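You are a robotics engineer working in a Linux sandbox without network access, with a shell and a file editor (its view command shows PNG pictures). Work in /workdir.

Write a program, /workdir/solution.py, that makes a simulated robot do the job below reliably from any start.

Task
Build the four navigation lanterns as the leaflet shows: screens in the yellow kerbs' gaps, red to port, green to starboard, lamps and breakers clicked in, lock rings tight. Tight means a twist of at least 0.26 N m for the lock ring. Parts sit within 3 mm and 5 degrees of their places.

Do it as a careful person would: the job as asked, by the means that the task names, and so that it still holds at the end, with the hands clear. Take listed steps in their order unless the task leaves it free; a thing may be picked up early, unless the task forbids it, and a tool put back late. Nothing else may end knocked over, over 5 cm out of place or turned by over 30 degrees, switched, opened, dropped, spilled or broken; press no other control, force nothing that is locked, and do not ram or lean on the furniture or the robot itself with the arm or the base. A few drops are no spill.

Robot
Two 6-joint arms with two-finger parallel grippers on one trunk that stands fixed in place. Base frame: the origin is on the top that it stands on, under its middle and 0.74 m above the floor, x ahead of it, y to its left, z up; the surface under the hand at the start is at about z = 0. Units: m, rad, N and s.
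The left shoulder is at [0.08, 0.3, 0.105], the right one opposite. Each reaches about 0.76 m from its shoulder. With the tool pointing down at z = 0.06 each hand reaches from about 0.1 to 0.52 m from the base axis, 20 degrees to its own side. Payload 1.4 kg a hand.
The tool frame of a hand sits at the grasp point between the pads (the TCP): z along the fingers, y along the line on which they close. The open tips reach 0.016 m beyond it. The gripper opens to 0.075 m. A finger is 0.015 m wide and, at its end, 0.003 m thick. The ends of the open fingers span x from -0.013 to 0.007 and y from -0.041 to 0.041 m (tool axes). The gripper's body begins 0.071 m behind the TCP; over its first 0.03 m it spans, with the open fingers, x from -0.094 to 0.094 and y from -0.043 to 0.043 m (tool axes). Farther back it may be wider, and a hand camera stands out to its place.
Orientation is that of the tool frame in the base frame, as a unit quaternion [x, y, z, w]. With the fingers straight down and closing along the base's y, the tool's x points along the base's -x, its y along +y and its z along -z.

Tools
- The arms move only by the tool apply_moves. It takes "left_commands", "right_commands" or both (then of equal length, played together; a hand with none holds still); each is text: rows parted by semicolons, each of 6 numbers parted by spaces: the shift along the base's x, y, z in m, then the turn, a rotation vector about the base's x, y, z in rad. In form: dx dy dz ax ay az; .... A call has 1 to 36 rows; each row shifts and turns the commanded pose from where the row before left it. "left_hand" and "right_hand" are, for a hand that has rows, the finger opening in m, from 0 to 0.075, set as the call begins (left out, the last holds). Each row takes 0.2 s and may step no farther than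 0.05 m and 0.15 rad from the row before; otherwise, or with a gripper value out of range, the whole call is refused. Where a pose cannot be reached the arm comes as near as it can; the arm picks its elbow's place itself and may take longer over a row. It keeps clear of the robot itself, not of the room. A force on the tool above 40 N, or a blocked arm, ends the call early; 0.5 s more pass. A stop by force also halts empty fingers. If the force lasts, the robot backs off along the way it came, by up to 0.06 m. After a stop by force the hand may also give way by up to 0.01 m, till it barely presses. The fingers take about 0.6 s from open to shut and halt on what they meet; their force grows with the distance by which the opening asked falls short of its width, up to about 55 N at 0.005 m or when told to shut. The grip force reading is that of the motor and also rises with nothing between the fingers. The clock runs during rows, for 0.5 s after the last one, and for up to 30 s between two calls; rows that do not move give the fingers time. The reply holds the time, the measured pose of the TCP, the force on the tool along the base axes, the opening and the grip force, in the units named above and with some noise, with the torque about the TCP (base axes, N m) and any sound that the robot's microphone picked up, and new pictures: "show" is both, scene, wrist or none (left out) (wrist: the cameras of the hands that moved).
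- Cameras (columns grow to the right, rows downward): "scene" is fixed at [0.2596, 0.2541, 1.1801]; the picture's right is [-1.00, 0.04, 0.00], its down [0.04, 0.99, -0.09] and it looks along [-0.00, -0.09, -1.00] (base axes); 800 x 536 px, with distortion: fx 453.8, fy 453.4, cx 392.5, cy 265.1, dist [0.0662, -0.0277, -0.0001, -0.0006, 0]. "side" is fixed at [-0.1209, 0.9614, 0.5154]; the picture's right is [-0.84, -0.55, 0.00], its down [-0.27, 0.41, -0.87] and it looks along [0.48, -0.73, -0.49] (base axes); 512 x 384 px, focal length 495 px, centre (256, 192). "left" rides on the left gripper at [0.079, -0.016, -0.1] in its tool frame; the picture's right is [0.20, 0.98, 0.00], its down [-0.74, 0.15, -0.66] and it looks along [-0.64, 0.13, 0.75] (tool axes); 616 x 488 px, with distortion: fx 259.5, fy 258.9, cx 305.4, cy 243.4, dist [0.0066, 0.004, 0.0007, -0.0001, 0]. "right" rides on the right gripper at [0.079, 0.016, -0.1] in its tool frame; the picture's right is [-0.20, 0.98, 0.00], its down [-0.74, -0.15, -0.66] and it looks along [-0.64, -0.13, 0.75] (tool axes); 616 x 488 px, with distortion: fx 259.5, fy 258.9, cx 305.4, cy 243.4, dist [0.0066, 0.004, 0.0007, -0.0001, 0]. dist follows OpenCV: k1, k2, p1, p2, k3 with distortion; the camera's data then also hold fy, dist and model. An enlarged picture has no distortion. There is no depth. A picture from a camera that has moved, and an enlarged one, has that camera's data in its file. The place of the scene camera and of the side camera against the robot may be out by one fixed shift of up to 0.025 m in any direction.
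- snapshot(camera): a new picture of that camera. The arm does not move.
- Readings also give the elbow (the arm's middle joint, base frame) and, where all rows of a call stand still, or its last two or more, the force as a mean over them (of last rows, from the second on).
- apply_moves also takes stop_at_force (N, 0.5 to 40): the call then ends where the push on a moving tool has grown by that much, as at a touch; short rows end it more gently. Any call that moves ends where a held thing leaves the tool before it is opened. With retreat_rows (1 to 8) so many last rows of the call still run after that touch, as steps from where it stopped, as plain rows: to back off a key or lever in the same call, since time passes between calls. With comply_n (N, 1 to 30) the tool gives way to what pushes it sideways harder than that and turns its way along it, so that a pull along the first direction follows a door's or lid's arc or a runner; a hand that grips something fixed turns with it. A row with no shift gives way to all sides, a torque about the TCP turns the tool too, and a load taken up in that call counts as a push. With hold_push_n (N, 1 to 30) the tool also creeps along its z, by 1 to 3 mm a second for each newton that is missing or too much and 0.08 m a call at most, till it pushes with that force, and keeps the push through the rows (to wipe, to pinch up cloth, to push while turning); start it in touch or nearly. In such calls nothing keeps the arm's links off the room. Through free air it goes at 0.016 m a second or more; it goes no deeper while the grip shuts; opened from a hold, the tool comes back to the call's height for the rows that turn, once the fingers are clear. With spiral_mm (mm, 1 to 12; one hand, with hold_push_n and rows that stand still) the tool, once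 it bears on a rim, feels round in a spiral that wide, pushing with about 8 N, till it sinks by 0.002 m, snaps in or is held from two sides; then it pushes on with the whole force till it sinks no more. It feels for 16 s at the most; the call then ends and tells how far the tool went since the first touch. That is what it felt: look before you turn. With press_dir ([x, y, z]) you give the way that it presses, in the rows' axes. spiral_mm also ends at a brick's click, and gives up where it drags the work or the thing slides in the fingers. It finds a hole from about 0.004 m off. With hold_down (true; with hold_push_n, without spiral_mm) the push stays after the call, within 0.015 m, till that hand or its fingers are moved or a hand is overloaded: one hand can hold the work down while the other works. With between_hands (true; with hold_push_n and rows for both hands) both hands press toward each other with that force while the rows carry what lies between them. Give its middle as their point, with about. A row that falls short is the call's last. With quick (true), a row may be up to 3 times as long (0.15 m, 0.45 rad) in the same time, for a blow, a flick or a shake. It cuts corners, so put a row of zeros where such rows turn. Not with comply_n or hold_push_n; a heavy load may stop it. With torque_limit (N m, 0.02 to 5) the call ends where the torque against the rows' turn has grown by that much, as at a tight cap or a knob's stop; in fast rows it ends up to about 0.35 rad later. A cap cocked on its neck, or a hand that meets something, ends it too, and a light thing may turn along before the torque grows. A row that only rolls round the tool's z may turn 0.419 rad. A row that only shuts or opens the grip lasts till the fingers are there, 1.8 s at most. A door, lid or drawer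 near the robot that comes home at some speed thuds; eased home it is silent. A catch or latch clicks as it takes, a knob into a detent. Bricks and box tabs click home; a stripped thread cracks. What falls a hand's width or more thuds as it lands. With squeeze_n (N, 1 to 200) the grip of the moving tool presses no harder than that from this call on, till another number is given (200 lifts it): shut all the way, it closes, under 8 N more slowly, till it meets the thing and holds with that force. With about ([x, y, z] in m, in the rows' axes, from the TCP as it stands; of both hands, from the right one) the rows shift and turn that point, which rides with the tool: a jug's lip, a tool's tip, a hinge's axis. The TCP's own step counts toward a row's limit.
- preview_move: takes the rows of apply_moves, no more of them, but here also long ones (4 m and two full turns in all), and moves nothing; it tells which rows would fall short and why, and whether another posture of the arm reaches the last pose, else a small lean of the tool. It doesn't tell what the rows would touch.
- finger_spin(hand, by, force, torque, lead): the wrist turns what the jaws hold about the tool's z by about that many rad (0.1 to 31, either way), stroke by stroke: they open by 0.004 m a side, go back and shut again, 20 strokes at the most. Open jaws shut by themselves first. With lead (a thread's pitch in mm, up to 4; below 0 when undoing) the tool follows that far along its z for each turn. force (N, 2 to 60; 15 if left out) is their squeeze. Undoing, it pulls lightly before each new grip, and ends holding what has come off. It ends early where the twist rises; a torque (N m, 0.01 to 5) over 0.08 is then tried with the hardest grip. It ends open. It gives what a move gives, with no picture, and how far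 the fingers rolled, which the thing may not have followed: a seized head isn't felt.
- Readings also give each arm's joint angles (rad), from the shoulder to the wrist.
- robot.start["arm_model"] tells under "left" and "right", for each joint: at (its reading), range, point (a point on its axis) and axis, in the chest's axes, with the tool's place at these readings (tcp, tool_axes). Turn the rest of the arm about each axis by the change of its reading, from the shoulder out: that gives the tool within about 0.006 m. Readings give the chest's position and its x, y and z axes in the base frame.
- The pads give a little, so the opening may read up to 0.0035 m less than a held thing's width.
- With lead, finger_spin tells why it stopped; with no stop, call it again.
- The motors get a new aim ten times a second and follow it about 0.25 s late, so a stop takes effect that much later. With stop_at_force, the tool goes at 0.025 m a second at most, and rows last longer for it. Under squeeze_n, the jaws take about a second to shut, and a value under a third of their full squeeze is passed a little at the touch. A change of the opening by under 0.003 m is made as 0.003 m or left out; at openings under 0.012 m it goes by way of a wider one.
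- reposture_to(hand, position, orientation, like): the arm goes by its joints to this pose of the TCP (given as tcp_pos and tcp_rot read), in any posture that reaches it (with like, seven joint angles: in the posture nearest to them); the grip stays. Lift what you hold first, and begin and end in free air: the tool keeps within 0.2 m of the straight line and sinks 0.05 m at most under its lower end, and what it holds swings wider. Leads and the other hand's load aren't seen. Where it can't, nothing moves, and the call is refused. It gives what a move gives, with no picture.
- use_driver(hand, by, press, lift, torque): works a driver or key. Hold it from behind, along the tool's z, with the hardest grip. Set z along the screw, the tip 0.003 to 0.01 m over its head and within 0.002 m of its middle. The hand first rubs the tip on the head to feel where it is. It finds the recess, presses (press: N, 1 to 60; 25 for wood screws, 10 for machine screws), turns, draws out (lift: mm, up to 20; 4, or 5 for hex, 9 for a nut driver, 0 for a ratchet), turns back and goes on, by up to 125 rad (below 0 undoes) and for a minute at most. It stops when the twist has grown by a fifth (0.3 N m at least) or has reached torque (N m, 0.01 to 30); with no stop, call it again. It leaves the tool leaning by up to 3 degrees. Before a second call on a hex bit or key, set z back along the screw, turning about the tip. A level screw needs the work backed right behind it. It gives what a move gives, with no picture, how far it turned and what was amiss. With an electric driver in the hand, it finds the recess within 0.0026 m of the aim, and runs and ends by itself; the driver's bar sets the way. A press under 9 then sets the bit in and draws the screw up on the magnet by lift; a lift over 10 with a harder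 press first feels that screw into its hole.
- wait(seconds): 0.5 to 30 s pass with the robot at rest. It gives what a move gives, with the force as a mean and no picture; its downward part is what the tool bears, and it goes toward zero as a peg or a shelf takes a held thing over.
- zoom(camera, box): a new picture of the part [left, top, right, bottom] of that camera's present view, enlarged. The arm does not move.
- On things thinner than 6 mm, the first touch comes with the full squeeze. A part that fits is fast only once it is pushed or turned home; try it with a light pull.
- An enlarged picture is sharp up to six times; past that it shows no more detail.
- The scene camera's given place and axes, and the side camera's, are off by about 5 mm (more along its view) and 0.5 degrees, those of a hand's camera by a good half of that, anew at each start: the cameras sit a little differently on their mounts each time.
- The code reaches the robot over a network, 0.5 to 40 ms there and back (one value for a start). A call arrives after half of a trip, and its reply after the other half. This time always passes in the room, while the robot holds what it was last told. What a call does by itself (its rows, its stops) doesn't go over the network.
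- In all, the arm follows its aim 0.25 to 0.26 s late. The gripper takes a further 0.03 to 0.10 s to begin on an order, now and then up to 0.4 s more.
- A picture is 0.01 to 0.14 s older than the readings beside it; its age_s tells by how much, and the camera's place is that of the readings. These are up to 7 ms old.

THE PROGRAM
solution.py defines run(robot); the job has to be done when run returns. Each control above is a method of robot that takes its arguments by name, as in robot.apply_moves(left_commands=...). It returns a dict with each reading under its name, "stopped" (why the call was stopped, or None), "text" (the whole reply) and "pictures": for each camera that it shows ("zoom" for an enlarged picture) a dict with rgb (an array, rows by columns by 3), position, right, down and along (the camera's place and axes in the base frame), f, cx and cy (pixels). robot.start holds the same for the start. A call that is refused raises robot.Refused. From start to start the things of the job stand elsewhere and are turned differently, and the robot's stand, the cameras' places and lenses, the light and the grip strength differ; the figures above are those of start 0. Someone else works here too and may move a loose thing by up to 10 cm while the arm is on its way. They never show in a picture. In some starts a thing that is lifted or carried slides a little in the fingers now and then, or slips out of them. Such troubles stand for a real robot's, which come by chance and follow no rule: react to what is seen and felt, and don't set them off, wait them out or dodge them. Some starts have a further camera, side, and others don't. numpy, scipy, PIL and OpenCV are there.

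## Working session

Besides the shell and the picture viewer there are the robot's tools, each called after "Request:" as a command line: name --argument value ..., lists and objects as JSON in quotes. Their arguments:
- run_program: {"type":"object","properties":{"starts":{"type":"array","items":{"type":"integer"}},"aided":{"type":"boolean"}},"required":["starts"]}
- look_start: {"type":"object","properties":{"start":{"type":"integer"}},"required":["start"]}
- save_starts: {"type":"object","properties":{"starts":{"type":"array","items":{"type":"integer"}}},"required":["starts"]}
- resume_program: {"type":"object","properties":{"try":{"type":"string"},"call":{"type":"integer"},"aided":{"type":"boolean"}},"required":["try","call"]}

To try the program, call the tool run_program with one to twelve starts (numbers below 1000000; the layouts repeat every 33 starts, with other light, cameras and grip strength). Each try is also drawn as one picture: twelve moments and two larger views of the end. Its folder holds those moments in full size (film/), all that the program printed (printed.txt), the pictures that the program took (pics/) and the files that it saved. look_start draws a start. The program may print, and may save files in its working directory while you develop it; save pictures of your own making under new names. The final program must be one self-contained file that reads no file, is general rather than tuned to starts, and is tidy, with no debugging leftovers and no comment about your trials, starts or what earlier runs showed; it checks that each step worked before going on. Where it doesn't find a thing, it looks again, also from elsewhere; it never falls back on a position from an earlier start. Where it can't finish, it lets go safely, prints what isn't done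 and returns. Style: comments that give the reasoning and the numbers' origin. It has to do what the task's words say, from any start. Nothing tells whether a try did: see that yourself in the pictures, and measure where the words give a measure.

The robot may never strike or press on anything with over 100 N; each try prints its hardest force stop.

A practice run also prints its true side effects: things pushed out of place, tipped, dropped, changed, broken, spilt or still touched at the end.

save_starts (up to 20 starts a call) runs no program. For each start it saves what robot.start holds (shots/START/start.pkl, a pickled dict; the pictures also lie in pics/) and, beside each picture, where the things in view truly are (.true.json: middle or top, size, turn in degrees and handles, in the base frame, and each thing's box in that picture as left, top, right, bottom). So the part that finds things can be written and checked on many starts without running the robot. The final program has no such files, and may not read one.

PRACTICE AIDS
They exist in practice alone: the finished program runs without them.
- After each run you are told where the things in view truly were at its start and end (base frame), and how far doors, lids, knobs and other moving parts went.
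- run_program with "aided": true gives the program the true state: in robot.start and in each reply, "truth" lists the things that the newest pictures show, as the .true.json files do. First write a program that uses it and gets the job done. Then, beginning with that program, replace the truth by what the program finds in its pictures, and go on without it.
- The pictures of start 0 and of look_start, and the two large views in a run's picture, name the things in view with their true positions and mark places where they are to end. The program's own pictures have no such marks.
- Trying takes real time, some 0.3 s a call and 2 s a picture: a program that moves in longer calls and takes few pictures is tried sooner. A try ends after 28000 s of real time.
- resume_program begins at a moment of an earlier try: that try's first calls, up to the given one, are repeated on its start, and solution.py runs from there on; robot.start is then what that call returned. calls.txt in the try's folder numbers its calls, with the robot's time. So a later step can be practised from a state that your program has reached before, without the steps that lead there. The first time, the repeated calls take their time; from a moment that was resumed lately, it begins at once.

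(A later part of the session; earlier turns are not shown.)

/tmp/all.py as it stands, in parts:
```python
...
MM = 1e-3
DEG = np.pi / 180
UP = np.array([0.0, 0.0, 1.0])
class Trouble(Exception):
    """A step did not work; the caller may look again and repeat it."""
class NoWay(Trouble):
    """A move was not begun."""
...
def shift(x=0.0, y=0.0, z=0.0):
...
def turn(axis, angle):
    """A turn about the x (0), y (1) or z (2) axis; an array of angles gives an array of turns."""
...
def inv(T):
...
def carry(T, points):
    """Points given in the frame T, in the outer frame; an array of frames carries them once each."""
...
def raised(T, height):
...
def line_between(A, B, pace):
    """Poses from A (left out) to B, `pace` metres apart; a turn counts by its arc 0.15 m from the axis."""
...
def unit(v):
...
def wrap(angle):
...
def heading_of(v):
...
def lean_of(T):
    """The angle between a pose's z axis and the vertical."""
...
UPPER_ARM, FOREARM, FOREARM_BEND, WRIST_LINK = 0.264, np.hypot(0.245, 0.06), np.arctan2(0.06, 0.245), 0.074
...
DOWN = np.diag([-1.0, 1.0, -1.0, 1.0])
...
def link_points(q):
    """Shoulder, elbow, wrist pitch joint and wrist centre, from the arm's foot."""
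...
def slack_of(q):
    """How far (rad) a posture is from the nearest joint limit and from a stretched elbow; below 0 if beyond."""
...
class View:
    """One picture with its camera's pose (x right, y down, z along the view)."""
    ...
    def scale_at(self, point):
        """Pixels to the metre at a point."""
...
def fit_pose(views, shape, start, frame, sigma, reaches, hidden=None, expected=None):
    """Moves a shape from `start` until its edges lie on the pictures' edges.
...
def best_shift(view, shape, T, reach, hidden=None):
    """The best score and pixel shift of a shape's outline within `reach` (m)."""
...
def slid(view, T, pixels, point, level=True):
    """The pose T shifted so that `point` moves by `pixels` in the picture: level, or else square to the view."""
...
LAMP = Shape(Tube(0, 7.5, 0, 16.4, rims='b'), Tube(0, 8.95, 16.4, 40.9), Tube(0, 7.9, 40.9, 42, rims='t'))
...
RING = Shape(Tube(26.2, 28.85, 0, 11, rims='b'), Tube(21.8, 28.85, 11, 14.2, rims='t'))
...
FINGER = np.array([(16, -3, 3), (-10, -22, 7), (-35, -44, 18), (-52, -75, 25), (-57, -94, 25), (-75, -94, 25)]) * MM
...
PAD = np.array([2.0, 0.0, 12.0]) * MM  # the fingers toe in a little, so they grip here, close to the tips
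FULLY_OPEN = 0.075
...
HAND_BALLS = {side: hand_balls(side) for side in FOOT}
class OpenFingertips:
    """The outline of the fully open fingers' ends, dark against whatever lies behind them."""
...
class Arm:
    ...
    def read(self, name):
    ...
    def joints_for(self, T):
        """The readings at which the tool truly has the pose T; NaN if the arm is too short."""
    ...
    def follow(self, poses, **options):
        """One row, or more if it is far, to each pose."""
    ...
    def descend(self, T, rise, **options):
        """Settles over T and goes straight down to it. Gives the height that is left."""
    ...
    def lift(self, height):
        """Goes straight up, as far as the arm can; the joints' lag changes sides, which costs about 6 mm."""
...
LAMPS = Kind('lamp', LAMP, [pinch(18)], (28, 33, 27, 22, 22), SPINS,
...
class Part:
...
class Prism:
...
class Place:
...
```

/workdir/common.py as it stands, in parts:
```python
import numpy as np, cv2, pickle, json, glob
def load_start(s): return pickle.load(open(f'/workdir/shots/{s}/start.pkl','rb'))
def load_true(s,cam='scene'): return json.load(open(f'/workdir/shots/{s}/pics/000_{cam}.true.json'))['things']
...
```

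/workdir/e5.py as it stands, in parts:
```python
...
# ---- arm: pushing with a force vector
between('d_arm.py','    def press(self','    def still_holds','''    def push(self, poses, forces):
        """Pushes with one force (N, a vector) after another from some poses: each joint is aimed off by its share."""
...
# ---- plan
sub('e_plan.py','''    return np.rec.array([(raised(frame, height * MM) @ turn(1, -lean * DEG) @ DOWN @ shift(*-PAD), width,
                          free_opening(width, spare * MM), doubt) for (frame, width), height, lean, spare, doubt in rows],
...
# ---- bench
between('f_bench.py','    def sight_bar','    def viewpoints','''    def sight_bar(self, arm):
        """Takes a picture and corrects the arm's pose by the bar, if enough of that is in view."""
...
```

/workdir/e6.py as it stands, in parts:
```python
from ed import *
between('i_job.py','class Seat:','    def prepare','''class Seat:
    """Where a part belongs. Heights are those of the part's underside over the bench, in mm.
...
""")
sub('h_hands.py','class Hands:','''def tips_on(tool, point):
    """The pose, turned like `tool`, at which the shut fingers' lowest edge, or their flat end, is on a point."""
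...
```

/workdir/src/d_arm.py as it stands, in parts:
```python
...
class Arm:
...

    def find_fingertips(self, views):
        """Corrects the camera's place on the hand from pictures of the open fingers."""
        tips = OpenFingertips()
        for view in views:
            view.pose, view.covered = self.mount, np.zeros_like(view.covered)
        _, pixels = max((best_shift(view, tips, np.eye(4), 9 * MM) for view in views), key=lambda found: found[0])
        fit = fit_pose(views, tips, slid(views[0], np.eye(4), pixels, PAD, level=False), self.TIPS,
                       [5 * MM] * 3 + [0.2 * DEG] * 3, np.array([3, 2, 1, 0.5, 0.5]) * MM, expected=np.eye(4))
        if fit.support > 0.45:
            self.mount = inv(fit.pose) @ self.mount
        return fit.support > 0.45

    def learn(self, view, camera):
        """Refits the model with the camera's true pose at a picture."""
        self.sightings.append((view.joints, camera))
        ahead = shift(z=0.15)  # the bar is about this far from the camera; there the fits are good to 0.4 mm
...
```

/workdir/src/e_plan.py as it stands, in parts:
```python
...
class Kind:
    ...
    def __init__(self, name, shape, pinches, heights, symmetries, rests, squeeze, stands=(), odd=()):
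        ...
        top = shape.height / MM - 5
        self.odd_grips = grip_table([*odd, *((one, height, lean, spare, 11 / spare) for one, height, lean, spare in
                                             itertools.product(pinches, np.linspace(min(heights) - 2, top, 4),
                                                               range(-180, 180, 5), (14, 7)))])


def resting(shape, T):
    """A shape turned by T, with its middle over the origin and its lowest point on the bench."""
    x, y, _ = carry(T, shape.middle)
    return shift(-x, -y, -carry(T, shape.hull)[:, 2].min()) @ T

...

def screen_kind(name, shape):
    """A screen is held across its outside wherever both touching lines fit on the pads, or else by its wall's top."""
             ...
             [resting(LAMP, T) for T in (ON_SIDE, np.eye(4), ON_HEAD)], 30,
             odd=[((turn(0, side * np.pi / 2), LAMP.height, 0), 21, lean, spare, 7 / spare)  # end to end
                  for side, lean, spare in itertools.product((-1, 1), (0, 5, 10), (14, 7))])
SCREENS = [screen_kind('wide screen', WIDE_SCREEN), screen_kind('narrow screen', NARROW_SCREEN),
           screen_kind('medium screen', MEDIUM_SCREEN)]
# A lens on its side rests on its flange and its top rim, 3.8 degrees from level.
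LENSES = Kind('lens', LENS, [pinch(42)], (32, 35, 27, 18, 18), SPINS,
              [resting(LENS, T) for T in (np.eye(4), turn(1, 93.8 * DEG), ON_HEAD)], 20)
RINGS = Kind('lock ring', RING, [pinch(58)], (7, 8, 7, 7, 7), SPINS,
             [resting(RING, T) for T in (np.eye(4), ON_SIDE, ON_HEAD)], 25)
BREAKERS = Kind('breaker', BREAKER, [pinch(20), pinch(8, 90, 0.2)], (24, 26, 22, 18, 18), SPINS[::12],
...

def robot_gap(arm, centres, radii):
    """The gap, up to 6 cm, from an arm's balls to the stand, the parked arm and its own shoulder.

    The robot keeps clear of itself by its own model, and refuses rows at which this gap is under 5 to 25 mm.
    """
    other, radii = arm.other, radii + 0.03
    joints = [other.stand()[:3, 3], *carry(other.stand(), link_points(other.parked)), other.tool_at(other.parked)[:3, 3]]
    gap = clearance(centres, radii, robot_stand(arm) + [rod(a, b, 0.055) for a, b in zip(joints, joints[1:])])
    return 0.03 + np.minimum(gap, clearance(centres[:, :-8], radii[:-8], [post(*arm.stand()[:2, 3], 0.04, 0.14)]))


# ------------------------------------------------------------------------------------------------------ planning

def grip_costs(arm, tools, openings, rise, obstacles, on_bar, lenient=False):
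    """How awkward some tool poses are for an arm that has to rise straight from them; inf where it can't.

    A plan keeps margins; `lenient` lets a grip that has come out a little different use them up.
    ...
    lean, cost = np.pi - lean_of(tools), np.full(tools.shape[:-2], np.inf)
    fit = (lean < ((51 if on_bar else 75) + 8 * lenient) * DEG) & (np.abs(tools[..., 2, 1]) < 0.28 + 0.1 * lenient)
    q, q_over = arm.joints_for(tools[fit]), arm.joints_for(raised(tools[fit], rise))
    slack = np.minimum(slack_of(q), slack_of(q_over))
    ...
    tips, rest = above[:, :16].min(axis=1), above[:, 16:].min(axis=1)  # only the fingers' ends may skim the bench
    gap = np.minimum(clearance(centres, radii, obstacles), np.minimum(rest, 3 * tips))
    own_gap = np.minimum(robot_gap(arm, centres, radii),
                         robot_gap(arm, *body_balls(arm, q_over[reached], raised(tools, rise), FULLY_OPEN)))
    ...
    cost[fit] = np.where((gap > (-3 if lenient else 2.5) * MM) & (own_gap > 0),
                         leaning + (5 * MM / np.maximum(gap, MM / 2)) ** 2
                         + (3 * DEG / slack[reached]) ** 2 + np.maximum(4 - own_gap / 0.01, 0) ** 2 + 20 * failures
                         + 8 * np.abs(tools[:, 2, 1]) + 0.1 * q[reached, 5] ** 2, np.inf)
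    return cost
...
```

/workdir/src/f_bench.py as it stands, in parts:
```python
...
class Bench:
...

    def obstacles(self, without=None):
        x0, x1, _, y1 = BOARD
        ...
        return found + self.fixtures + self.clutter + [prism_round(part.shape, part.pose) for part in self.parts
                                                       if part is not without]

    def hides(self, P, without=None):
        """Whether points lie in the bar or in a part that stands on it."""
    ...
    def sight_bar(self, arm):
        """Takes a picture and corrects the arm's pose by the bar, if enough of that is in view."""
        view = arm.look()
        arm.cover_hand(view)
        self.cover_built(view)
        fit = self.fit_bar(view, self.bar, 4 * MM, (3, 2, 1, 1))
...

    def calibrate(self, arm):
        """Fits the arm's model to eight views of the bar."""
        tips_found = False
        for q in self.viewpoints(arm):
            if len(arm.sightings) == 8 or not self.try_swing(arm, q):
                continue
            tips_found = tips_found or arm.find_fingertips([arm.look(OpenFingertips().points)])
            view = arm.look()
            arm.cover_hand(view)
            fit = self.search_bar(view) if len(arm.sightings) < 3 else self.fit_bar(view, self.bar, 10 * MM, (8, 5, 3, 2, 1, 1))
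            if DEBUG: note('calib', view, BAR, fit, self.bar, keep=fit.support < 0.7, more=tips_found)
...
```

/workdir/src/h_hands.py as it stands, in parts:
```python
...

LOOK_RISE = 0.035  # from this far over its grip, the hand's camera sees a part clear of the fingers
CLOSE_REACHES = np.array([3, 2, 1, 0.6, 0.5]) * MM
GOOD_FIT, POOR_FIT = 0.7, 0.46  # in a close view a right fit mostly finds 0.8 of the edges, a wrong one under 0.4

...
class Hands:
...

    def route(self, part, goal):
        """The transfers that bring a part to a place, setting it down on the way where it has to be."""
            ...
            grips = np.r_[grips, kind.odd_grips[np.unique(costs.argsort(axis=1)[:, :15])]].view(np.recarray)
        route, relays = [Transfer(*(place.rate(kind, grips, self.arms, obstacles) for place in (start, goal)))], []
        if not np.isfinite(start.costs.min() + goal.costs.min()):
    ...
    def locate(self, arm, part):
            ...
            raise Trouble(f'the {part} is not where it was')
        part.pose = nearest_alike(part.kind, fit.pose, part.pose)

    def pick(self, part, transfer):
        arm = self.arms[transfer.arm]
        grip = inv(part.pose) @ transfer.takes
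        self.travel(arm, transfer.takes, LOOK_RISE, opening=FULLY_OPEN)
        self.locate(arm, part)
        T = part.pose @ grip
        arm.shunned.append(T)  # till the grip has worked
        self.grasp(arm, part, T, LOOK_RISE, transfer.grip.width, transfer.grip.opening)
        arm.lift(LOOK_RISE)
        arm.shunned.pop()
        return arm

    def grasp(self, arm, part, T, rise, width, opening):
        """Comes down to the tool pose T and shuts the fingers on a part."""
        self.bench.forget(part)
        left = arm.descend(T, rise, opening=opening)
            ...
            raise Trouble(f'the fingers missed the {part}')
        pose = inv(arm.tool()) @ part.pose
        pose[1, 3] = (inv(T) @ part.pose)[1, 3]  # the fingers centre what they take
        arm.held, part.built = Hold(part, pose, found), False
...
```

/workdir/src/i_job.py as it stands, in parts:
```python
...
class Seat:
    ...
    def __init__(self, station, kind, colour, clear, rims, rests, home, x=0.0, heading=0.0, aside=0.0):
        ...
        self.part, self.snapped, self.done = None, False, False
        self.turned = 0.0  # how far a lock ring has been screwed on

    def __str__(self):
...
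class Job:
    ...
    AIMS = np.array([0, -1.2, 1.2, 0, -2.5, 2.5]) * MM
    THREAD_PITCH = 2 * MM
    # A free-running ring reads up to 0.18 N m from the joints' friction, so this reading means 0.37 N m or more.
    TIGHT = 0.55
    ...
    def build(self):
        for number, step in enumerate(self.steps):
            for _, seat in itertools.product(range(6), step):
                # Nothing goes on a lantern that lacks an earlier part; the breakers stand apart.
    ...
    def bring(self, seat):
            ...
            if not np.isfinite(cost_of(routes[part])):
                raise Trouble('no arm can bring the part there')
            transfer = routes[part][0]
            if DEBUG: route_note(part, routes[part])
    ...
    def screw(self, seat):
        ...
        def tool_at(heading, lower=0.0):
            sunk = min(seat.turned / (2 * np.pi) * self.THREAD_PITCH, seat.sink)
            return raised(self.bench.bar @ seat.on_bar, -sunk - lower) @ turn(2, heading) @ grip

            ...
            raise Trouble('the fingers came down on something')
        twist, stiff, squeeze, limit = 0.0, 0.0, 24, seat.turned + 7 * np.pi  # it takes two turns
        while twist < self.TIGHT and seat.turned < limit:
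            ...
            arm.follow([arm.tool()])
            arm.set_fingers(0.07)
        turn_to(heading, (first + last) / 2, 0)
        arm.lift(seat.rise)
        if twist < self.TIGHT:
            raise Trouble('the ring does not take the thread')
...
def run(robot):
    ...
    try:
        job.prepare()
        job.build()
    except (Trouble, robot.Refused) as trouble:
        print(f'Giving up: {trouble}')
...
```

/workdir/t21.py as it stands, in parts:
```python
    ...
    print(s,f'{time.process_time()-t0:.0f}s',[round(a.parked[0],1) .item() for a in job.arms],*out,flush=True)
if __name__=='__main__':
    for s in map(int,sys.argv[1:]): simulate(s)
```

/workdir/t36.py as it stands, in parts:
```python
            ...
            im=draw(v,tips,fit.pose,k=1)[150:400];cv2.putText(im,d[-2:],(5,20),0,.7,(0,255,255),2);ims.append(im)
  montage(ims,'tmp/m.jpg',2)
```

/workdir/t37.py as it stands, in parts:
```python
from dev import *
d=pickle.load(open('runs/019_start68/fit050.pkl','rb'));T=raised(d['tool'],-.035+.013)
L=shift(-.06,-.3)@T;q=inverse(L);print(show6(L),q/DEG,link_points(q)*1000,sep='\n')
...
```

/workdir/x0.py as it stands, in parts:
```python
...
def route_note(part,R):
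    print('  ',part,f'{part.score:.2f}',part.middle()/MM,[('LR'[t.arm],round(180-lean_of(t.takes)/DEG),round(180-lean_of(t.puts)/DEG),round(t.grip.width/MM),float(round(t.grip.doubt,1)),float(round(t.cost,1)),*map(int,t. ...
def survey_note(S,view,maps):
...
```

```bash
cd /workdir && cp -r src src_019 && python - <<'E'
from ed import *
between('f_bench.py','    def calibrate(self, arm):','            view = arm.look()\n            arm.cover_hand(view)\n            fit = self.search_bar','''    def calibrate(self, arm):
        """Fits the camera's place on the hand to four views of the fingertips, and the arm's model to eight of the bar."""
        tips, tips_found = [], False
        for q in self.viewpoints(arm):
            if len(arm.sightings) == 8 or not self.try_swing(arm, q):
                continue
            if len(tips) < 4 or not tips_found:
                tips.append(arm.look(carry(arm.tool(), OpenFingertips().points)))
                tips_found = arm.find_fingertips(tips)
''')
between('d_arm.py','    def find_fingertips','    def learn(self','''    def find_fingertips(self, views):
        """Corrects the camera's place on the hand from pictures of the open fingers."""
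        tips = OpenFingertips()
        for view in views:
            view.pose = self.given_mount
        fits = [fit_pose(views, tips, slid(view, np.eye(4), best_shift(view, tips, np.eye(4), 9 * MM)[1], PAD, False),
                         self.TIPS, [5 * MM] * 3 + [0.2 * DEG] * 3, np.array([3, 2, 1, 0.5, 0.5]) * MM, expected=np.eye(4))
                for view in views]
        fit = max(fits, key=lambda fit: fit.support)
        if DEBUG: note('tips', views[-1], tips, fit, np.eye(4), frame=self.TIPS, keep=len(views) in (1, 4))
        if fit.support > 0.55:  # one finger alone, which does not tell how far away it is, gives 0.5 at the most
            self.mount = inv(fit.pose) @ self.given_mount
        return fit.support > 0.55

''')
between('e_plan.py','def robot_gap(','# ------------------------------------------------------------------------------------------------------ planning','''def robot_gap(arm, centres, radii):
    """The gap, up to 6 cm, from an arm's balls to the stand, the parked arm, and its own shoulder and upper arm.

    The robot keeps clear of itself by its own model, and refuses rows at which this gap is under 5 to 25 mm. That
    model lacks the hand's camera.
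    """
    other, hand = arm.other, centres[:, :-8]
    joints = [other.stand()[:3, 3], *carry(other.stand(), link_points(other.parked)), other.tool_at(other.parked)[:3, 3]]
    gap = np.minimum(clearance(centres, radii + 0.03, robot_stand(arm) + [rod(a, b, 0.055) for a, b in zip(joints, joints[1:])]),
                     clearance(hand, radii[:-8] + 0.03, [post(*arm.stand()[:2, 3], 0.04, 0.14)]))
    from_elbow, down = hand - centres[:, -5:-4], unit(centres[:, -8:-7] - centres[:, -5:-4])
    beside = from_elbow - np.clip((from_elbow * down).sum(axis=-1, keepdims=True), 0, UPPER_ARM) * down
    return np.minimum(0.03 + gap, (np.linalg.norm(beside, axis=-1) - radii[:-8] - 0.033).min(axis=1, initial=1))


''')
sub('e_plan.py','''    gap = np.minimum(clearance(centres, radii, obstacles), np.minimum(rest, 3 * tips))
''','''    body_gap = clearance(centres[:, 36:], radii[36:], obstacles)  # from 0.03 m behind the tips on
    gap = np.min([clearance(centres[:, :36], radii[:36], obstacles), body_gap, rest, 3 * tips], axis=0)
''')
sub('e_plan.py','''leaning + (5 * MM / np.maximum(gap, MM / 2)) ** 2
''','''leaning + (5 * MM / np.maximum(gap, MM / 2)) ** 2 + (not on_bar) * (12 * MM / np.maximum(body_gap, 4 * MM)) ** 2
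''')
sub('e_plan.py','''        self.odd_grips = grip_table([*odd, *((one, height, lean, spare, 11 / spare) for one, height, lean, spare in
                                             itertools.product(pinches, np.linspace(min(heights) - 2, top, 4),
                                                               range(-180, 180, 5), (14, 7)))])
''','''        self.odd_grips = grip_table([*odd, *((one, height, lean, spare, 11 / spare) for one, height, lean, spare in
                                             itertools.product(pinches, np.linspace(min(heights) - 2, top, 4),
                                                               range(-180, 180, 5), (14, 7)))])
        if not self.round:  # one that lies flat leaves the fingers' corners no room, unless they stay a little higher
            self.odd_grips = np.r_[self.odd_grips, grip_table(
                (one, shape.middle[2] / MM, lean, 14, 1.5) for one, lean in itertools.product(
                    [(frame @ shift(x * MM), *rest) for frame, *rest in pinches for x in (-4.5, -3, 3, 4.5)],
                    range(-180, 180, 15)))].view(np.recarray)
''')
sub('i_job.py','''        self.turned = 0.0  # how far a lock ring has been screwed on
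''','''        self.turned, self.higher = 0.0, 2 * MM  # how far a lock ring has been screwed on, and how high it is held
''')
sub('i_job.py','''            return raised(self.bench.bar @ seat.on_bar, -sunk - lower) @ turn(2, heading) @ grip''','''            return raised(self.bench.bar @ seat.on_bar, seat.higher - sunk - lower) @ turn(2, heading) @ grip''')
sub('i_job.py','''            arm.set_fingers(0.07)
        turn_to''','''            arm.set_fingers(0.07)
            if stiff > 0.3 and seat.turned < self.THREAD - 100 * DEG and seat.higher < 6 * MM:
                twist, stiff, squeeze, seat.higher = 0.0, 0.0, 24, seat.higher + 2.5 * MM  # the fingers rub on the foot
        turn_to''')
sub('i_job.py','    THREAD_PITCH = 2 * MM\n','    THREAD_PITCH, THREAD = 2 * MM, 4 * np.pi  # a ring is home after two turns\n')
sub('i_job.py','seat.turned + 7 * np.pi  # it takes two turns','seat.turned + 1.75 * self.THREAD')
sub('i_job.py','''        job.prepare()
''','''        job.prepare()
        if DEBUG: dump(job)
''')
E
python - <<'E'
from dev import *
B=HAND_BALLS['left'];print([(i,round(B[i,2]*1000)) for i in range(0,70,4)])
print({k.name:(len(k.grips),len(k.odd_grips)) for k,_,_ in SORTS})
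E
grep -h "turn " runs/019_start7[0236]/log.txt | awk '$2<620 && $3>0.2' | wc -l;  grep -h "turn " runs/019_start{66,67,68,70,72,73,76}/log.txt | awk '$2<620 {print $3}' | sort -n | tail -5
```

```text
[(0, 16), (4, 16), (8, 8), (12, 8), (16, 0), (20, 0), (24, -10), (28, -10), (32, -10), (36, -22), (40, -22), (44, -22), (48, -35), (52, -35), (56, -35), (60, -35), (64, -45), (68, -45)]
{'lamp': (28, 588), 'wide screen': (504, 12832), 'narrow screen': (56, 1620), 'medium screen': (392, 10052), 'lens': (28, 576), 'lock ring': (28, 576), 'breaker': (56, 1344)}
0
0.16
0.16
0.16
0.16
0.18
```

```bash
cd /workdir && (timeout 560 python t21.py $(seq 0 2 32) > tmp/a.txt 2>&1 & timeout 560 python t21.py $(seq 1 2 31) > tmp/b.txt 2>&1; wait); cat tmp/a.txt tmp/b.txt | sort -n | python -c "
import sys,re
for l in sys.stdin:
    w=l.split('] ',1);items=re.findall(r'\w\w:.*?(?= \w\w:|$)',w[1].strip()) if len(w)>1 else []
    bad=[i for i in items if 'inf' in i or '!' in i or int(re.findall(r'\d+',i.split('/')[-1])[0])>11]
    print(l.split()[0:2],*bad)
"
```

```text
['0', '37s']
['1', '48s']
['2', '32s']
['3', '54s'] la:rLR14 la:lLR16
['4', '53s']
['5', '44s'] la:Linf@[390.0 -98.0   9.0] 0
['6', '37s']
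['7', '62s']
['8', '38s'] la:LLL17 br:R19
['9', '34s'] br:L16
['10', '53s']
['11', '37s']
['12', '91s'] br:Linf@[ 633.0 -469.0   22.0] 1
['13', '48s']
['14', '49s'] la:Linf@[672.0 225.0   9.0] 0 la:Linf@[585.0 209.0   9.0] 0 ri:L/l120/inf@[775.0 231.0   7.0] 0 ri:L/l120/inf@[729.0 426.0   7.0] 0
['15', '78s'] la:rR33 le:Linf@[ 783.0 -228.0   25.0] 1
['16', '94s'] la:lLR13
['17', '58s'] la:rR13 ri:rR/r120/28
['18', '44s'] br:R12
['19', '33s'] la:RR19 la:Linf@[158.0 348.0   9.0] 0
```

```bash
cd /workdir && (python t21.py $(seq 20 32) > tmp/c.txt 2>&1 &) ; cat > t39.py <<'E'
from t21 import *
def plan_pic(job,centre,span=.5,n=480):
    b=job.bench;k=n/span
    y,x=np.meshgrid(centre[1]+span/2-np.arange(n)/k,centre[0]+span/2-np.arange(n)/k)
    im=np.full((n,n,3),235,np.uint8)
    for z,col in((.002,200),(.02,150),(.06,90)):
        P=np.stack([x,y,0*x+z],-1);d=np.min([o.distance(P) for o in b.obstacles()+robot_stand(job.arms[0])],axis=0);im[d<=0]=col
    px=lambda p:(int((centre[1]+span/2-p[1])*k),int((centre[0]+span/2-p[0])*k))
    for p in b.parts:
        cv2.putText(im,p.kind.name.split()[-1][:4],px(p.middle()),0,.4,(0,0,200),1)
        if abs(p.pose[2,2])<.5: cv2.circle(im,px(p.pose[:3,3]),3,(255,0,0),-1)
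    for a in job.arms:
        for r in (.2,.4,.6,.7): cv2.circle(im,px(a.stand()[:3,3]),int(r*k),(0,160,0) if a.side=='left' else (200,100,0),1)
    return im,px
if __name__=='__main__':
    ims=[]
    for s,xy in((5,(390,-98)),(12,(633,-469)),(14,(672,260)),(15,(730,-228)),(19,(158,348)),(3,(300,0))):
        im,px=plan_pic(state_job(s),np.array(xy)/1000,.6);cv2.putText(im,str(s),(5,25),0,.9,(0,0,0),2);ims.append(im)
    montage(ims,'tmp/m.jpg',3)
E
python t39.py
```

```text
(no output)
```

View /workdir/tmp/m.jpg

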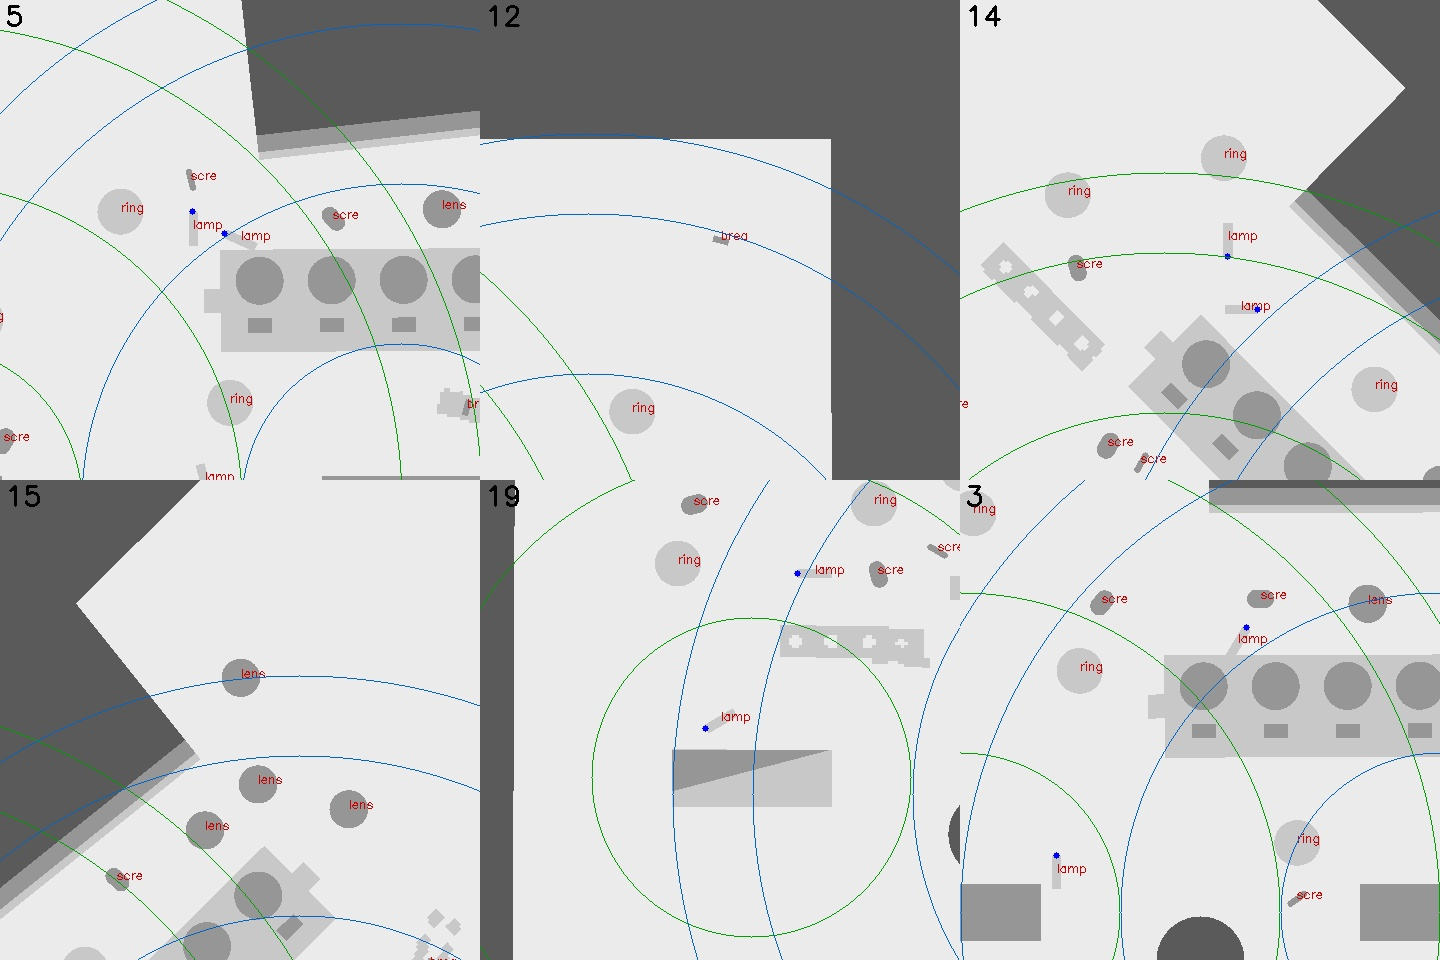

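```bash
cd /workdir && python - <<'E'
from dev import *
from common import load_true
ims=[]
for s,xy in((5,(390,-98)),(12,(633,-469)),(14,(672,260)),(15,(730,-228)),(19,(158,348)),(3,(400,-50))):
    st=pickle.load(open(f'shots/{s}/start.pkl','rb'));v=View(st['pictures']['scene']);c=np.r_[np.array(xy)/1000,0];p=v.project(c).astype(int);h=int(.2*v.scale_at(c))
    im=cv2.copyMakeBorder(v.rgb[:,:,::-1],h,h,h,h,0)[p[1]:p[1]+2*h,p[0]:p[0]+2*h];im=cv2.resize((255*(im/255.)**.7).astype(np.uint8),(480,480),interpolation=cv2.INTER_CUBIC)
    cv2.putText(im,str(s),(5,25),0,.9,(0,255,255),2);ims.append(im)
    print(s,[(t['name'][-7:],(np.array(t['centre'])*1000).round().tolist(),t['yaw']) for t in load_true(s) if np.linalg.norm(t['centre']-c)<.16])
montage(ims,'tmp/m.jpg',3)
E
```

```text
5 [(' screen', [466.0, -36.0, 18.0], -75.0), (' screen', [417.0, -214.0, 18.0], 134.0), ('rn lamp', [404.0, -39.0, 9.0], -180.0), ('ck ring', [426.0, 52.0, 7.0], -143.0), ('rn lamp', [390.0, -98.0, 9.0], -114.0)]
12 []
14 [(' screen', [627.0, 407.0, 18.0], 108.0), ('rn lamp', [661.0, 220.0, 9.0], -170.0), ('ck ring', [765.0, 226.0, 7.0], 153.0), ('rn lamp', [576.0, 203.0, 9.0], -87.0)]
15 [('rn lens', [648.0, -247.0, 25.0], 50.0), ('rn lens', [590.0, -182.0, 25.0], -59.0), ('rn lens', [779.0, -224.0, 25.0], -147.0)]
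19 [('rn lamp', [145.0, 337.0, 9.0], 112.0)]
3 [(' screen', [452.0, -75.0, 18.0], 1.0), ('rn lamp', [397.0, -47.0, 9.0], 149.0)]
```

View /workdir/tmp/m.jpg

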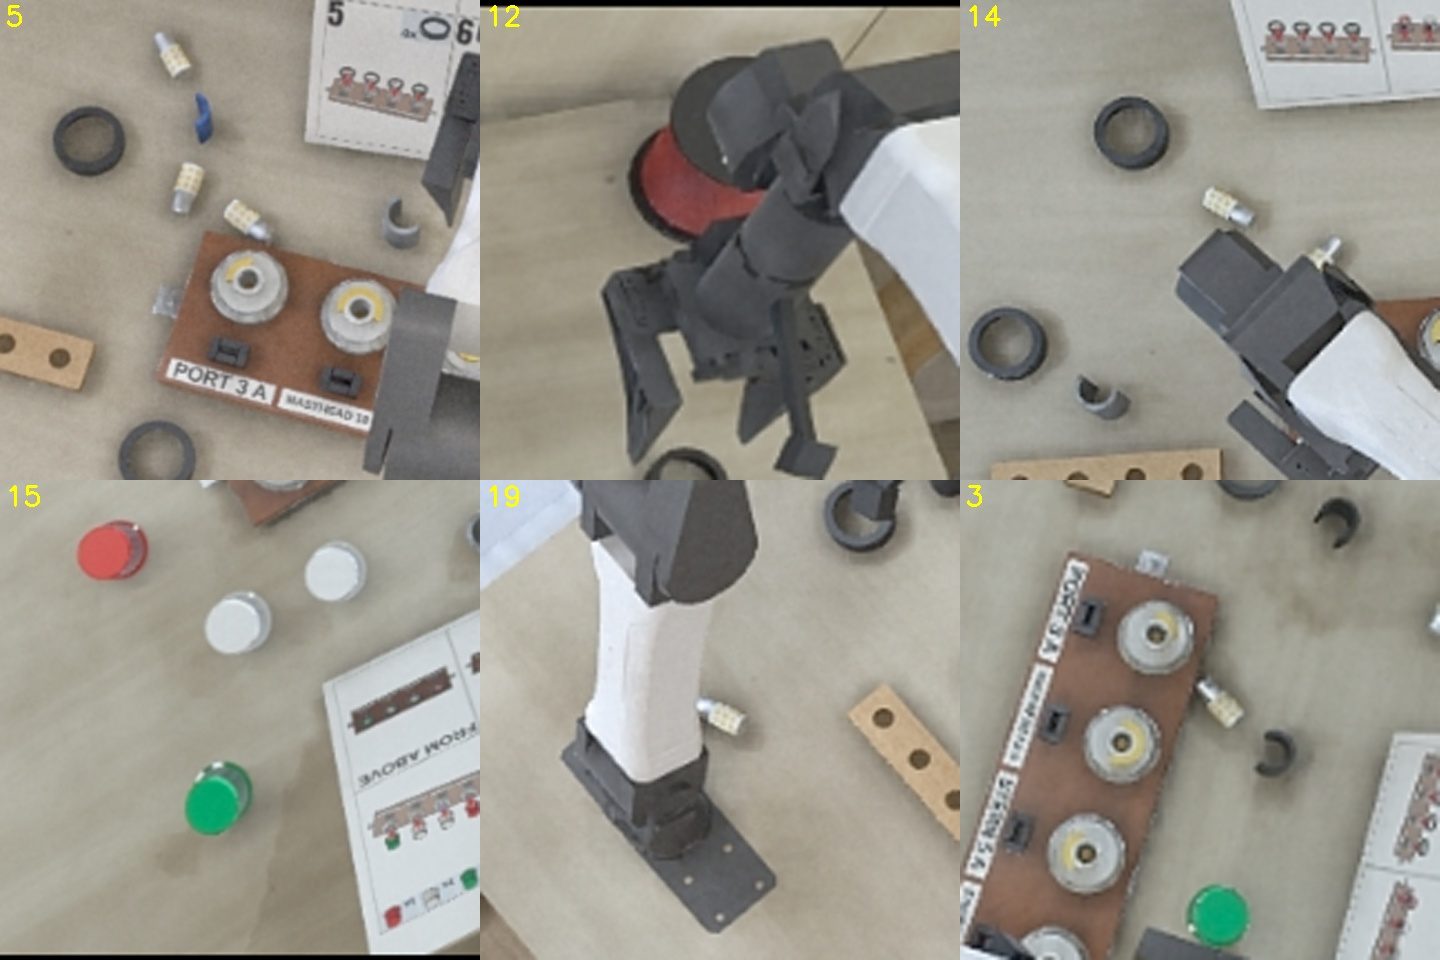

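```bash
cd /workdir && cat > t40.py <<'E'
from t21 import *
def lamp_at(x,y,h): return Part(LAMPS,'white',shift(x/1000,y/1000)@turn(2,h*DEG)@LAMPS.rests[0])
def case(s,xy,head=None):
    job=state_job(s);b=job.bench
    if s==2:
        d=pickle.load(open('runs/019_start68/fit050.pkl','rb'));b.parts.append(Part(LAMPS,'white',d['fit']))
    p=min(b.parts,key=lambda p:np.linalg.norm(p.middle()[:2]*1000-xy));return job,p
if __name__=='__main__':
  for s,xy in((2,(161,299)),(5,(390,-98)),(14,(672,225)),(14,(585,209)),(19,(158,348)),(19,(158,348)),(15,(783,-228)),(14,(775,231)),(14,(729,426))):
    job,p=case(s,xy);b=job.bench;kind=p.kind;obs=b.obstacles(p)
    print(s,p,p.middle()*1000,'axis',round(heading_of(p.pose[:3,2])/DEG),'ranges',[round(1000*np.linalg.norm((p.middle()-a.stand()[:3,3])[:2])) for a in job.arms])
    m=shift(*p.middle());g=np.r_[kind.grips,kind.odd_grips].view(np.recarray)
    best=lambda pose,obs,rise=LOOK_RISE:Place(pose,rise).rate(kind,g,job.arms,obs).costs.min(axis=1).round(1)
    print('   now',best(p.pose,obs),'rise15',best(p.pose,obs,.015),'bare',best(p.pose,[]),'no parts',best(p.pose,obs[:-len(b.parts)+1]))
    if kind is LAMPS: print('   skew',*[f'{k}:{best(m@turn(2,k*DEG)@inv(m)@p.pose,obs)}' for k in(-45,-30,-15,15,30,45)])
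    for o in b.parts:
        if o is not p and np.linalg.norm(o.middle()-p.middle())<.16:
            k=b.parts.index(o);b.parts.pop(k);print('   without',o,o.middle()*1000,best(p.pose,b.obstacles(p)));b.parts.insert(k,o)
E
python t40.py; cat tmp/c.txt | python -c "
import sys,re
for l in sys.stdin:
    w=l.split('] ',1);items=re.findall(r'\w\w:.*?(?= \w\w:|$)',w[1].strip()) if len(w)>1 else []
    bad=[i for i in items if 'inf' in i or '!' in i or int(re.findall(r'\d+',i.split('/')[-1])[0])>11]
    print(l.split()[0:2],*bad)
"
```

```text
2 white lamp [159.4 300.0   7.1] axis 172 ranges [99, 608]
   now [26.8  inf] rise15 [21.6  inf] bare [18.9  inf] no parts [20.4  inf]
   skew -45:[8.0 inf] -30:[5.6 inf] -15:[13.3  inf] 15:[inf inf] 30:[17.5  inf] 45:[7.7 inf]
   without red lens [146.0 232.0  25.0] [26.8  inf]
   without grey medium screen [125.0 444.0  18.0] [24.0  inf]
   without white lamp [167.0 385.0   8.8] [26.8  inf]
5 white lamp [390.0 -98.0   8.8] axis -114 ranges [517, 387]
   now [inf inf] rise15 [inf inf] bare [1.1 0.4] no parts [inf inf]
   skew -45:[inf inf] -30:[inf inf] -15:[inf inf] 15:[inf inf] 30:[inf 2.3] 45:[inf inf]
   without blue narrow screen [466.0 -36.0  18.0] [inf inf]
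   without grey medium screen [ 417.0 -214.0   18.0] [inf inf]
   without white lamp [404.0 -39.0   8.8] [inf inf]
   without black lock ring [426.0  52.0   7.1] [inf inf]
14 white lamp [672.5 225.3   8.6] axis 0 ranges [621, 807]
   now [inf inf] rise15 [13.4  inf] bare [2.0 inf] no parts [inf inf]
   skew -45:[inf inf] -30:[inf inf] -15:[inf inf] 15:[2.6 inf] 30:[inf inf] 45:[inf inf]
   without white lamp [585.5 208.8   8.6] [inf inf]
   without black lock ring [774.9 230.7   7.1] [inf inf]
14 white lamp [585.5 208.8   8.6] axis 90 ranges [538, 731]
   now [2.3 inf] rise15 [2.2 inf] bare [1.6 inf] no parts [2.3 inf]
   skew -45:[2.4 inf] -30:[1.9 inf] -15:[1.9 inf] 15:[2.7 inf] 30:[2.2 inf] 45:[1.8 inf]
   without white lamp [672.5 225.3   8.6] [2.3 inf]
19 white lamp [157.6 347.5   8.6] axis -60 ranges [82, 647]
   now [inf inf] rise15 [inf inf] bare [18.0  inf] no parts [inf inf]
   skew -45:[8.3 inf] -30:[13.6  inf] -15:[inf inf] 15:[14.0  inf] 30:[11.9  inf] 45:[12.8  inf]
19 white lamp [157.6 347.5   8.6] axis -60 ranges [82, 647]
   now [inf inf] rise15 [inf inf] bare [18.0  inf] no parts [inf inf]
   skew -45:[8.3 inf] -30:[13.6  inf] -15:[inf inf] 15:[14.0  inf] 30:[11.9  inf] 45:[12.8  inf]
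15 green lens [ 783.3 -228.4   25.0] axis 0 ranges [895, 702]
   now [inf inf] rise15 [inf inf] bare [inf inf] no parts [inf inf]
   without clear lens [ 650.1 -250.0   25.0] [inf inf]
14 black lock ring [774.9 230.7   7.1] axis 0 ranges [723, 891]
   now [inf inf] rise15 [inf inf] bare [inf inf] no parts [inf inf]
   without white lamp [672.5 225.3   8.6] [inf inf]
14 black lock ring [728.7 425.9   7.1] axis 0 ranges [684, 987]
   now [inf inf] rise15 [inf inf] bare [inf inf] no parts [inf inf]
   without grey medium screen [637.5 414.0  18.0] [inf inf]
['20', '80s'] la:RR14 ri:L/r120/inf@[ 679.0 -816.0   28.0] 0
```

```bash
cd /workdir && python - <<'E'
from ed import *
sub('e_plan.py','''             odd=[((turn(0, side * np.pi / 2), LAMP.height, 0), 21, lean, spare, 7 / spare)  # end to end
                  for side, lean, spare in itertools.product((-1, 1), (0, 5, 10), (14, 7))])
''','''             odd=[((turn(0, side * np.pi / 2), LAMP.height, 0), 21, lean, spare, 7 / spare)  # end to end
                  for side, lean, spare in itertools.product((-1, 1), (0, 5, 10), (14, 7))]
             + [((turn(0, skew * DEG), 18 * MM, 0), height, lean, 8 + abs(skew) / 2, abs(skew) / 8)  # askew
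                for skew, height, lean in itertools.product((-36, -23, 23, 36), (24, 32), range(-150, 151, 10))])
''')
sub('e_plan.py','''def screen_kind(''','''def short_grips(width, heights):
    """Grips for a round part at the end of the reach: the tips stop up to 8 mm short of its middle, where friction
    still keeps it from slipping out."""
    return [((shift(-short * MM), (width - short / 6) * MM, 0), height, lean, 16, short / 4)
            for short, height, lean in itertools.product((6, 10, 14), heights, range(30, 67, 3))]


def screen_kind(''')
sub('e_plan.py','turn(1, 93.8 * DEG), ON_HEAD)], 20)','turn(1, 93.8 * DEG), ON_HEAD)], 20, odd=short_grips(42, (30, 36, 42)))')
sub('e_plan.py','for T in (np.eye(4), ON_SIDE, ON_HEAD)], 25)','for T in (np.eye(4), ON_SIDE, ON_HEAD)], 25, odd=short_grips(58, (8, 11)))')
sub('e_plan.py','''    fit = (lean < ((51 if on_bar else 75) + 8 * lenient) * DEG) & (np.abs(tools[..., 2, 1]) < 0.28 + 0.1 * lenient)
''','''    slant = np.abs(tools[..., 2, 1]) * (np.asarray(openings) > 0)  # open fingers have to close on a level line
    fit = (lean < ((51 if on_bar else 75) + 8 * lenient) * DEG) & (slant < 0.28 + 0.1 * lenient)
''')
sub('e_plan.py','+ 8 * np.abs(tools[:, 2, 1]) +','+ 8 * slant[fit] +')
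sub('f_bench.py','def obstacles(self, without=None):','def obstacles(self, *without):')
sub('f_bench.py','''                                                       if part is not without]

    def hides''','''                                                       if part not in without]

    def hides''')
between('h_hands.py','    def route(self, part, goal):','        route, relays = ','''    def place_of(self, part, obstacles):
        """Where a part lies, rated for its usual grips and, if these are awkward there, for the best odd ones too."""
        kind = part.kind
        start = Place(part.pose, LOOK_RISE).rate(kind, kind.grips, self.arms, obstacles)
        for rise in (LOOK_RISE, LEAST_RISE):
            if start.costs.min() > (3 if rise == LOOK_RISE else 20):
                costs = Place(part.pose, rise).rate(kind, kind.odd_grips, self.arms, obstacles).costs
                grips = np.r_[kind.grips, kind.odd_grips[np.unique(costs.argsort(axis=1)[:, :20])]].view(np.recarray)
                start = Place(part.pose, rise).rate(kind, grips, self.arms, obstacles)
        return start

    def route(self, part, goal):
        """The transfers that bring a part to a place, setting it down on the way where it has to be."""
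        kind, obstacles = part.kind, self.bench.obstacles(part)
        start = self.place_of(part, obstacles)
        grips = start.grips
''')
sub('h_hands.py','route, relays = [Transfer(*(place.rate(kind, grips, self.arms, obstacles) for place in (start, goal)))], []','route, relays = [Transfer(start, goal.rate(kind, grips, self.arms, obstacles))], []')
sub('h_hands.py','''LOOK_RISE = 0.035  # from this far over its grip, the hand's camera sees a part clear of the fingers
''','''LOOK_RISE = 0.035  # from this far over its grip, the hand's camera sees a part clear of the fingers
LEAST_RISE = 0.016  # where the arm can't go that high
''')
sub('h_hands.py','''        part.pose = nearest_alike(part.kind, fit.pose, part.pose)
''','''        part.pose, part.score = nearest_alike(part.kind, fit.pose, part.pose), 1.0
''')
between('h_hands.py','    def pick(self','    def grasp(','''    def pick(self, part, transfer):
        arm, rise = self.arms[transfer.arm], transfer.start.rise
        grip = inv(part.pose) @ transfer.takes
        self.travel(arm, transfer.takes, rise, opening=FULLY_OPEN)
        self.locate(arm, part)
        T = part.pose @ grip
        if not slack_of(arm.joints_for(np.array([T, raised(T, rise)]))).min() > -1 * DEG:
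            raise NoWay(f'the {part} lies beyond the reach of that grip')
        arm.shunned.append(T)  # till the grip has worked
        self.grasp(arm, part, T, rise, transfer.grip.width, transfer.grip.opening)
        arm.lift(rise)
        arm.shunned.pop()
        return arm

''')
sub('h_hands.py','''        pose = inv(arm.tool()) @ part.pose
        pose[1, 3]''','''        if part.kind is LAMPS and abs(part.pose[2, 2]) < 0.5:  # one that lay askew has swung square to the fingers
            pads, skew = shift(*carry(T, PAD)), wrap(4 * (heading_of(T[:3, 1]) - heading_of(part.pose[:3, 2]))) / 4
            part.pose = pads @ turn(2, skew) @ inv(pads) @ part.pose
        pose = inv(arm.tool()) @ part.pose
        pose[1, 3]''')
s=open('src/h_hands.py').read()
s+='''
    def free(self, part):
        """Makes a part that no hand can take easier to get at: moves a neighbour away, or else rakes a ring in."""
        apart = lambda pose: np.linalg.norm(pose[:3, 3] - part.middle())
        for other in sorted(self.bench.loose(), key=lambda other: apart(other.pose))[:5]:
            if (other is not part and other.kind is not BREAKERS and apart(other.pose) < 0.18
                    and np.isfinite(self.place_of(part, self.bench.obstacles(part, other)).costs.min())):
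                for spot in [spot for spot in self.bench.free_spots(other, self.arms[0]) if apart(spot) > 0.2][:2]:
                    route = self.route(other, Place(spot @ other.kind.rests[0], LOOK_RISE))
                    if np.isfinite(cost_of(route)):
                        return self.set_down(self.pick(other, route[0]), route[0].end.pose @ other.kind.symmetries)
        if part.kind is not RINGS:
            raise Trouble('no arm can bring the part there')
        arm, stroke = self.best_rake(part)
        self.travel(arm, stroke[0], LOOK_RISE, opening=FULLY_OPEN)
        self.locate(arm, part)
        arm.set_fingers(0, part.kind.squeeze)
        self.rake(part, *self.best_rake(part, arm))

    def best_rake(self, part, arm=None):
        """The arm and the tool's poses with which the shut fingers, their tips in a ring, draw it to a better place.

        Rolled by a right angle the hand has its camera aside, so it can lean farther out than it can for a grip.
        """
        obstacles, options = self.bench.obstacles(part), []
        for heading, length in itertools.product(np.arange(0, 360, 20) * DEG, (0.06, 0.11, 0.17)):
            way = np.linspace(0, length, 7)[:, None] * [np.cos(heading), np.sin(heading), 0]
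            points = part.middle() - 3 * MM * UP + way
            if min(obstacle.distance(points[1:]).min() for obstacle in obstacles) < RING.radius + 8 * MM:
                continue
            there = Place(shift(*way[-1]) @ part.pose, LOOK_RISE).rate(RINGS, RINGS.grips, self.arms, obstacles).costs.min()
            for one, roll in itertools.product([arm] if arm else self.arms, (-np.pi / 2, np.pi / 2)):
                out = points - one.stand()[:3, 3]
                tools = turn(2, heading_of(out))[:, None] @ turn(1, -np.arange(10, 61, 5) * DEG) @ DOWN @ turn(2, roll)
                tools[..., :3, 3] = points[:, None] - FINGER[0, 0] * tools[..., :3, 2]
                costs = grip_costs(one, tools, 0.0, LOOK_RISE, obstacles, False)
                turned = 5 * (one is arm and abs(one.joints()[5] - roll) > 0.8)
                options.append((costs.min(axis=1).max() + min(there, 40 * np.linalg.norm(out[-1])) + 10 * length + turned,
                                one, tools[np.arange(len(tools)), costs.argmin(axis=1)]))
        cost, *best = min(options, key=lambda option: option[0], default=[np.inf])
        if DEBUG and np.isfinite(cost): print('   rake', round(cost, 1), best[0].side, best[1][[0, -1], :3, 3].ravel() / MM, 180 - lean_of(best[1]) / DEG, best[0].joints_for(best[1][0]) / DEG)
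        if not np.isfinite(cost):
            raise Trouble('no arm reaches the ring')
        return best

    def rake(self, part, arm, stroke):
        self.bench.forget(part)
        if arm.descend(stroke[0], LOOK_RISE) < 8 * MM:
            arm.follow([T for a, b in zip(stroke, stroke[1:]) for T in line_between(a, b, 6 * MM)], pause=1)
        arm.lift(LOOK_RISE)
        arm.set_fingers(FULLY_OPEN)
        self.survey.search(self.survey.sure_parts() + 1)
'''
open('src/h_hands.py','w').write(s)
sub('i_job.py','''                raise Trouble('no arm can bring the part there')
''','''                self.hands.free(part)
                continue
''')
sub('i_job.py','itertools.product(range(6), step)','itertools.product(range(8), step)')
E
cat > t41.py <<'E'
from t40 import *
for s,xy in((2,(161,299)),(5,(390,-98)),(14,(672,225)),(14,(585,209)),(19,(158,348)),(15,(783,-228)),(14,(775,231)),(14,(729,426))):
    job,p=case(s,xy);b=job.bench;H=job.hands
    for a in job.arms: 
        if s in(14,15): a.errors=a.USUAL.copy()
    if s==15: p.pose=shift(.779,-.224)
    if s==14 and p.kind is RINGS: p.pose=shift(-.01,-.005)@p.pose
    for seat in job.seats:
        if seat.kind is p.kind and (p.kind is not LENSES or seat.colour==p.colour) and seat.station==3: break
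        q=[o for o in b.loose(seat.kind,seat.colour) if o is not p]
        if q: q=min(q,key=lambda o:o.middle()[0]);q.pose=b.bar@seat.on_bar;q.built=True
    t0=time.time();r=H.route(p,Place(b.bar@seat.on_bar,seat.rise,True));print(s,round(time.time()-t0),r[0].start.rise,end=' ');route_note(p,r)
    if p.kind is RINGS:
        t0=time.time();H.best_rake(p);print(time.time()-t0)
E
sed -i 's/^NOLOG=1/NOLOG=1/' dev.py; sed -i 's/float(round(t.cost,1))/float(round(min(t.cost,999),1))/' x0.py; python t41.py
```

```text
2 4 0.016    white lamp 1.00 [159.4 300.0   7.1] [('L', 25, 5, 42, 1.0, 30.9, 263, -43), ('R', 45, 45, 18, 0.0, 9.7, 273, -61), ('L', 6, 6, 18, 0.0, 7.3, 331, 114)]
5 1 0.016    white lamp 1.00 [390.0 -98.0   8.8] [('L', 90, 0, 18, 0.0, 999.0, 341, -391)]
14 4 0.035    white lamp 0.80 [672.5 225.3   8.6] [('L', 40, 40, 18, 0.8, 23.8, 212, 190), ('R', 45, 45, 18, 0.0, 11.4, 233, -156), ('R', 14, 14, 18, 0.0, 8.0, 325, 62)]
14 4 0.035    white lamp 0.78 [585.5 208.8   8.6] [('L', 30, 30, 18, 4.5, 19.1, 337, 278), ('L', 45, 45, 18, 0.0, 9.4, 319, 288), ('L', 0, 0, 18, 0.0, 7.4, 325, 62)]
19 5 0.035    white lamp 0.57 [157.6 347.5   8.6] [('L', 20, 20, 18, 4.5, 29.2, 193, 8), ('L', 45, 45, 18, 0.0, 11.9, 122, -63), ('R', 0, 0, 18, 0.0, 7.8, 346, -279)]
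15 0 0.016    green lens 0.90 [ 779.0 -224.0   25.0] [('L', 0, 0, 42, 0.0, 999.0, 511, -250)]
14 0 0.016    black lock ring 0.95 [764.9 225.7   7.1] [('L', 0, 0, 58, 0.0, 999.0, 325, 62)]
   rake 7.4 left [751.9 227.1  13.3 653.7 189.5  18.0] [55.0 50.0 45.0 40.0 35.0 35.0 30.0] [-1.5 63.2 54.6  4.7 -3.7 87.4]
0.9866690635681152
14 2 0.035    black lock ring 0.94 [718.7 420.9   7.1] [('L', 48, 48, 56, 2.5, 20.1, 372, 405), ('L', 0, 0, 58, 0.0, 8.4, 325, 62)]
   rake 6.1 left [707.6 418.9  15.4 627.7 349.6  18.6] [45.0 40.0 35.0 35.0 30.0 25.0 25.0] [  5.7  57.3  58.0  17.2   3.4 -86.7]
0.9559962749481201
```

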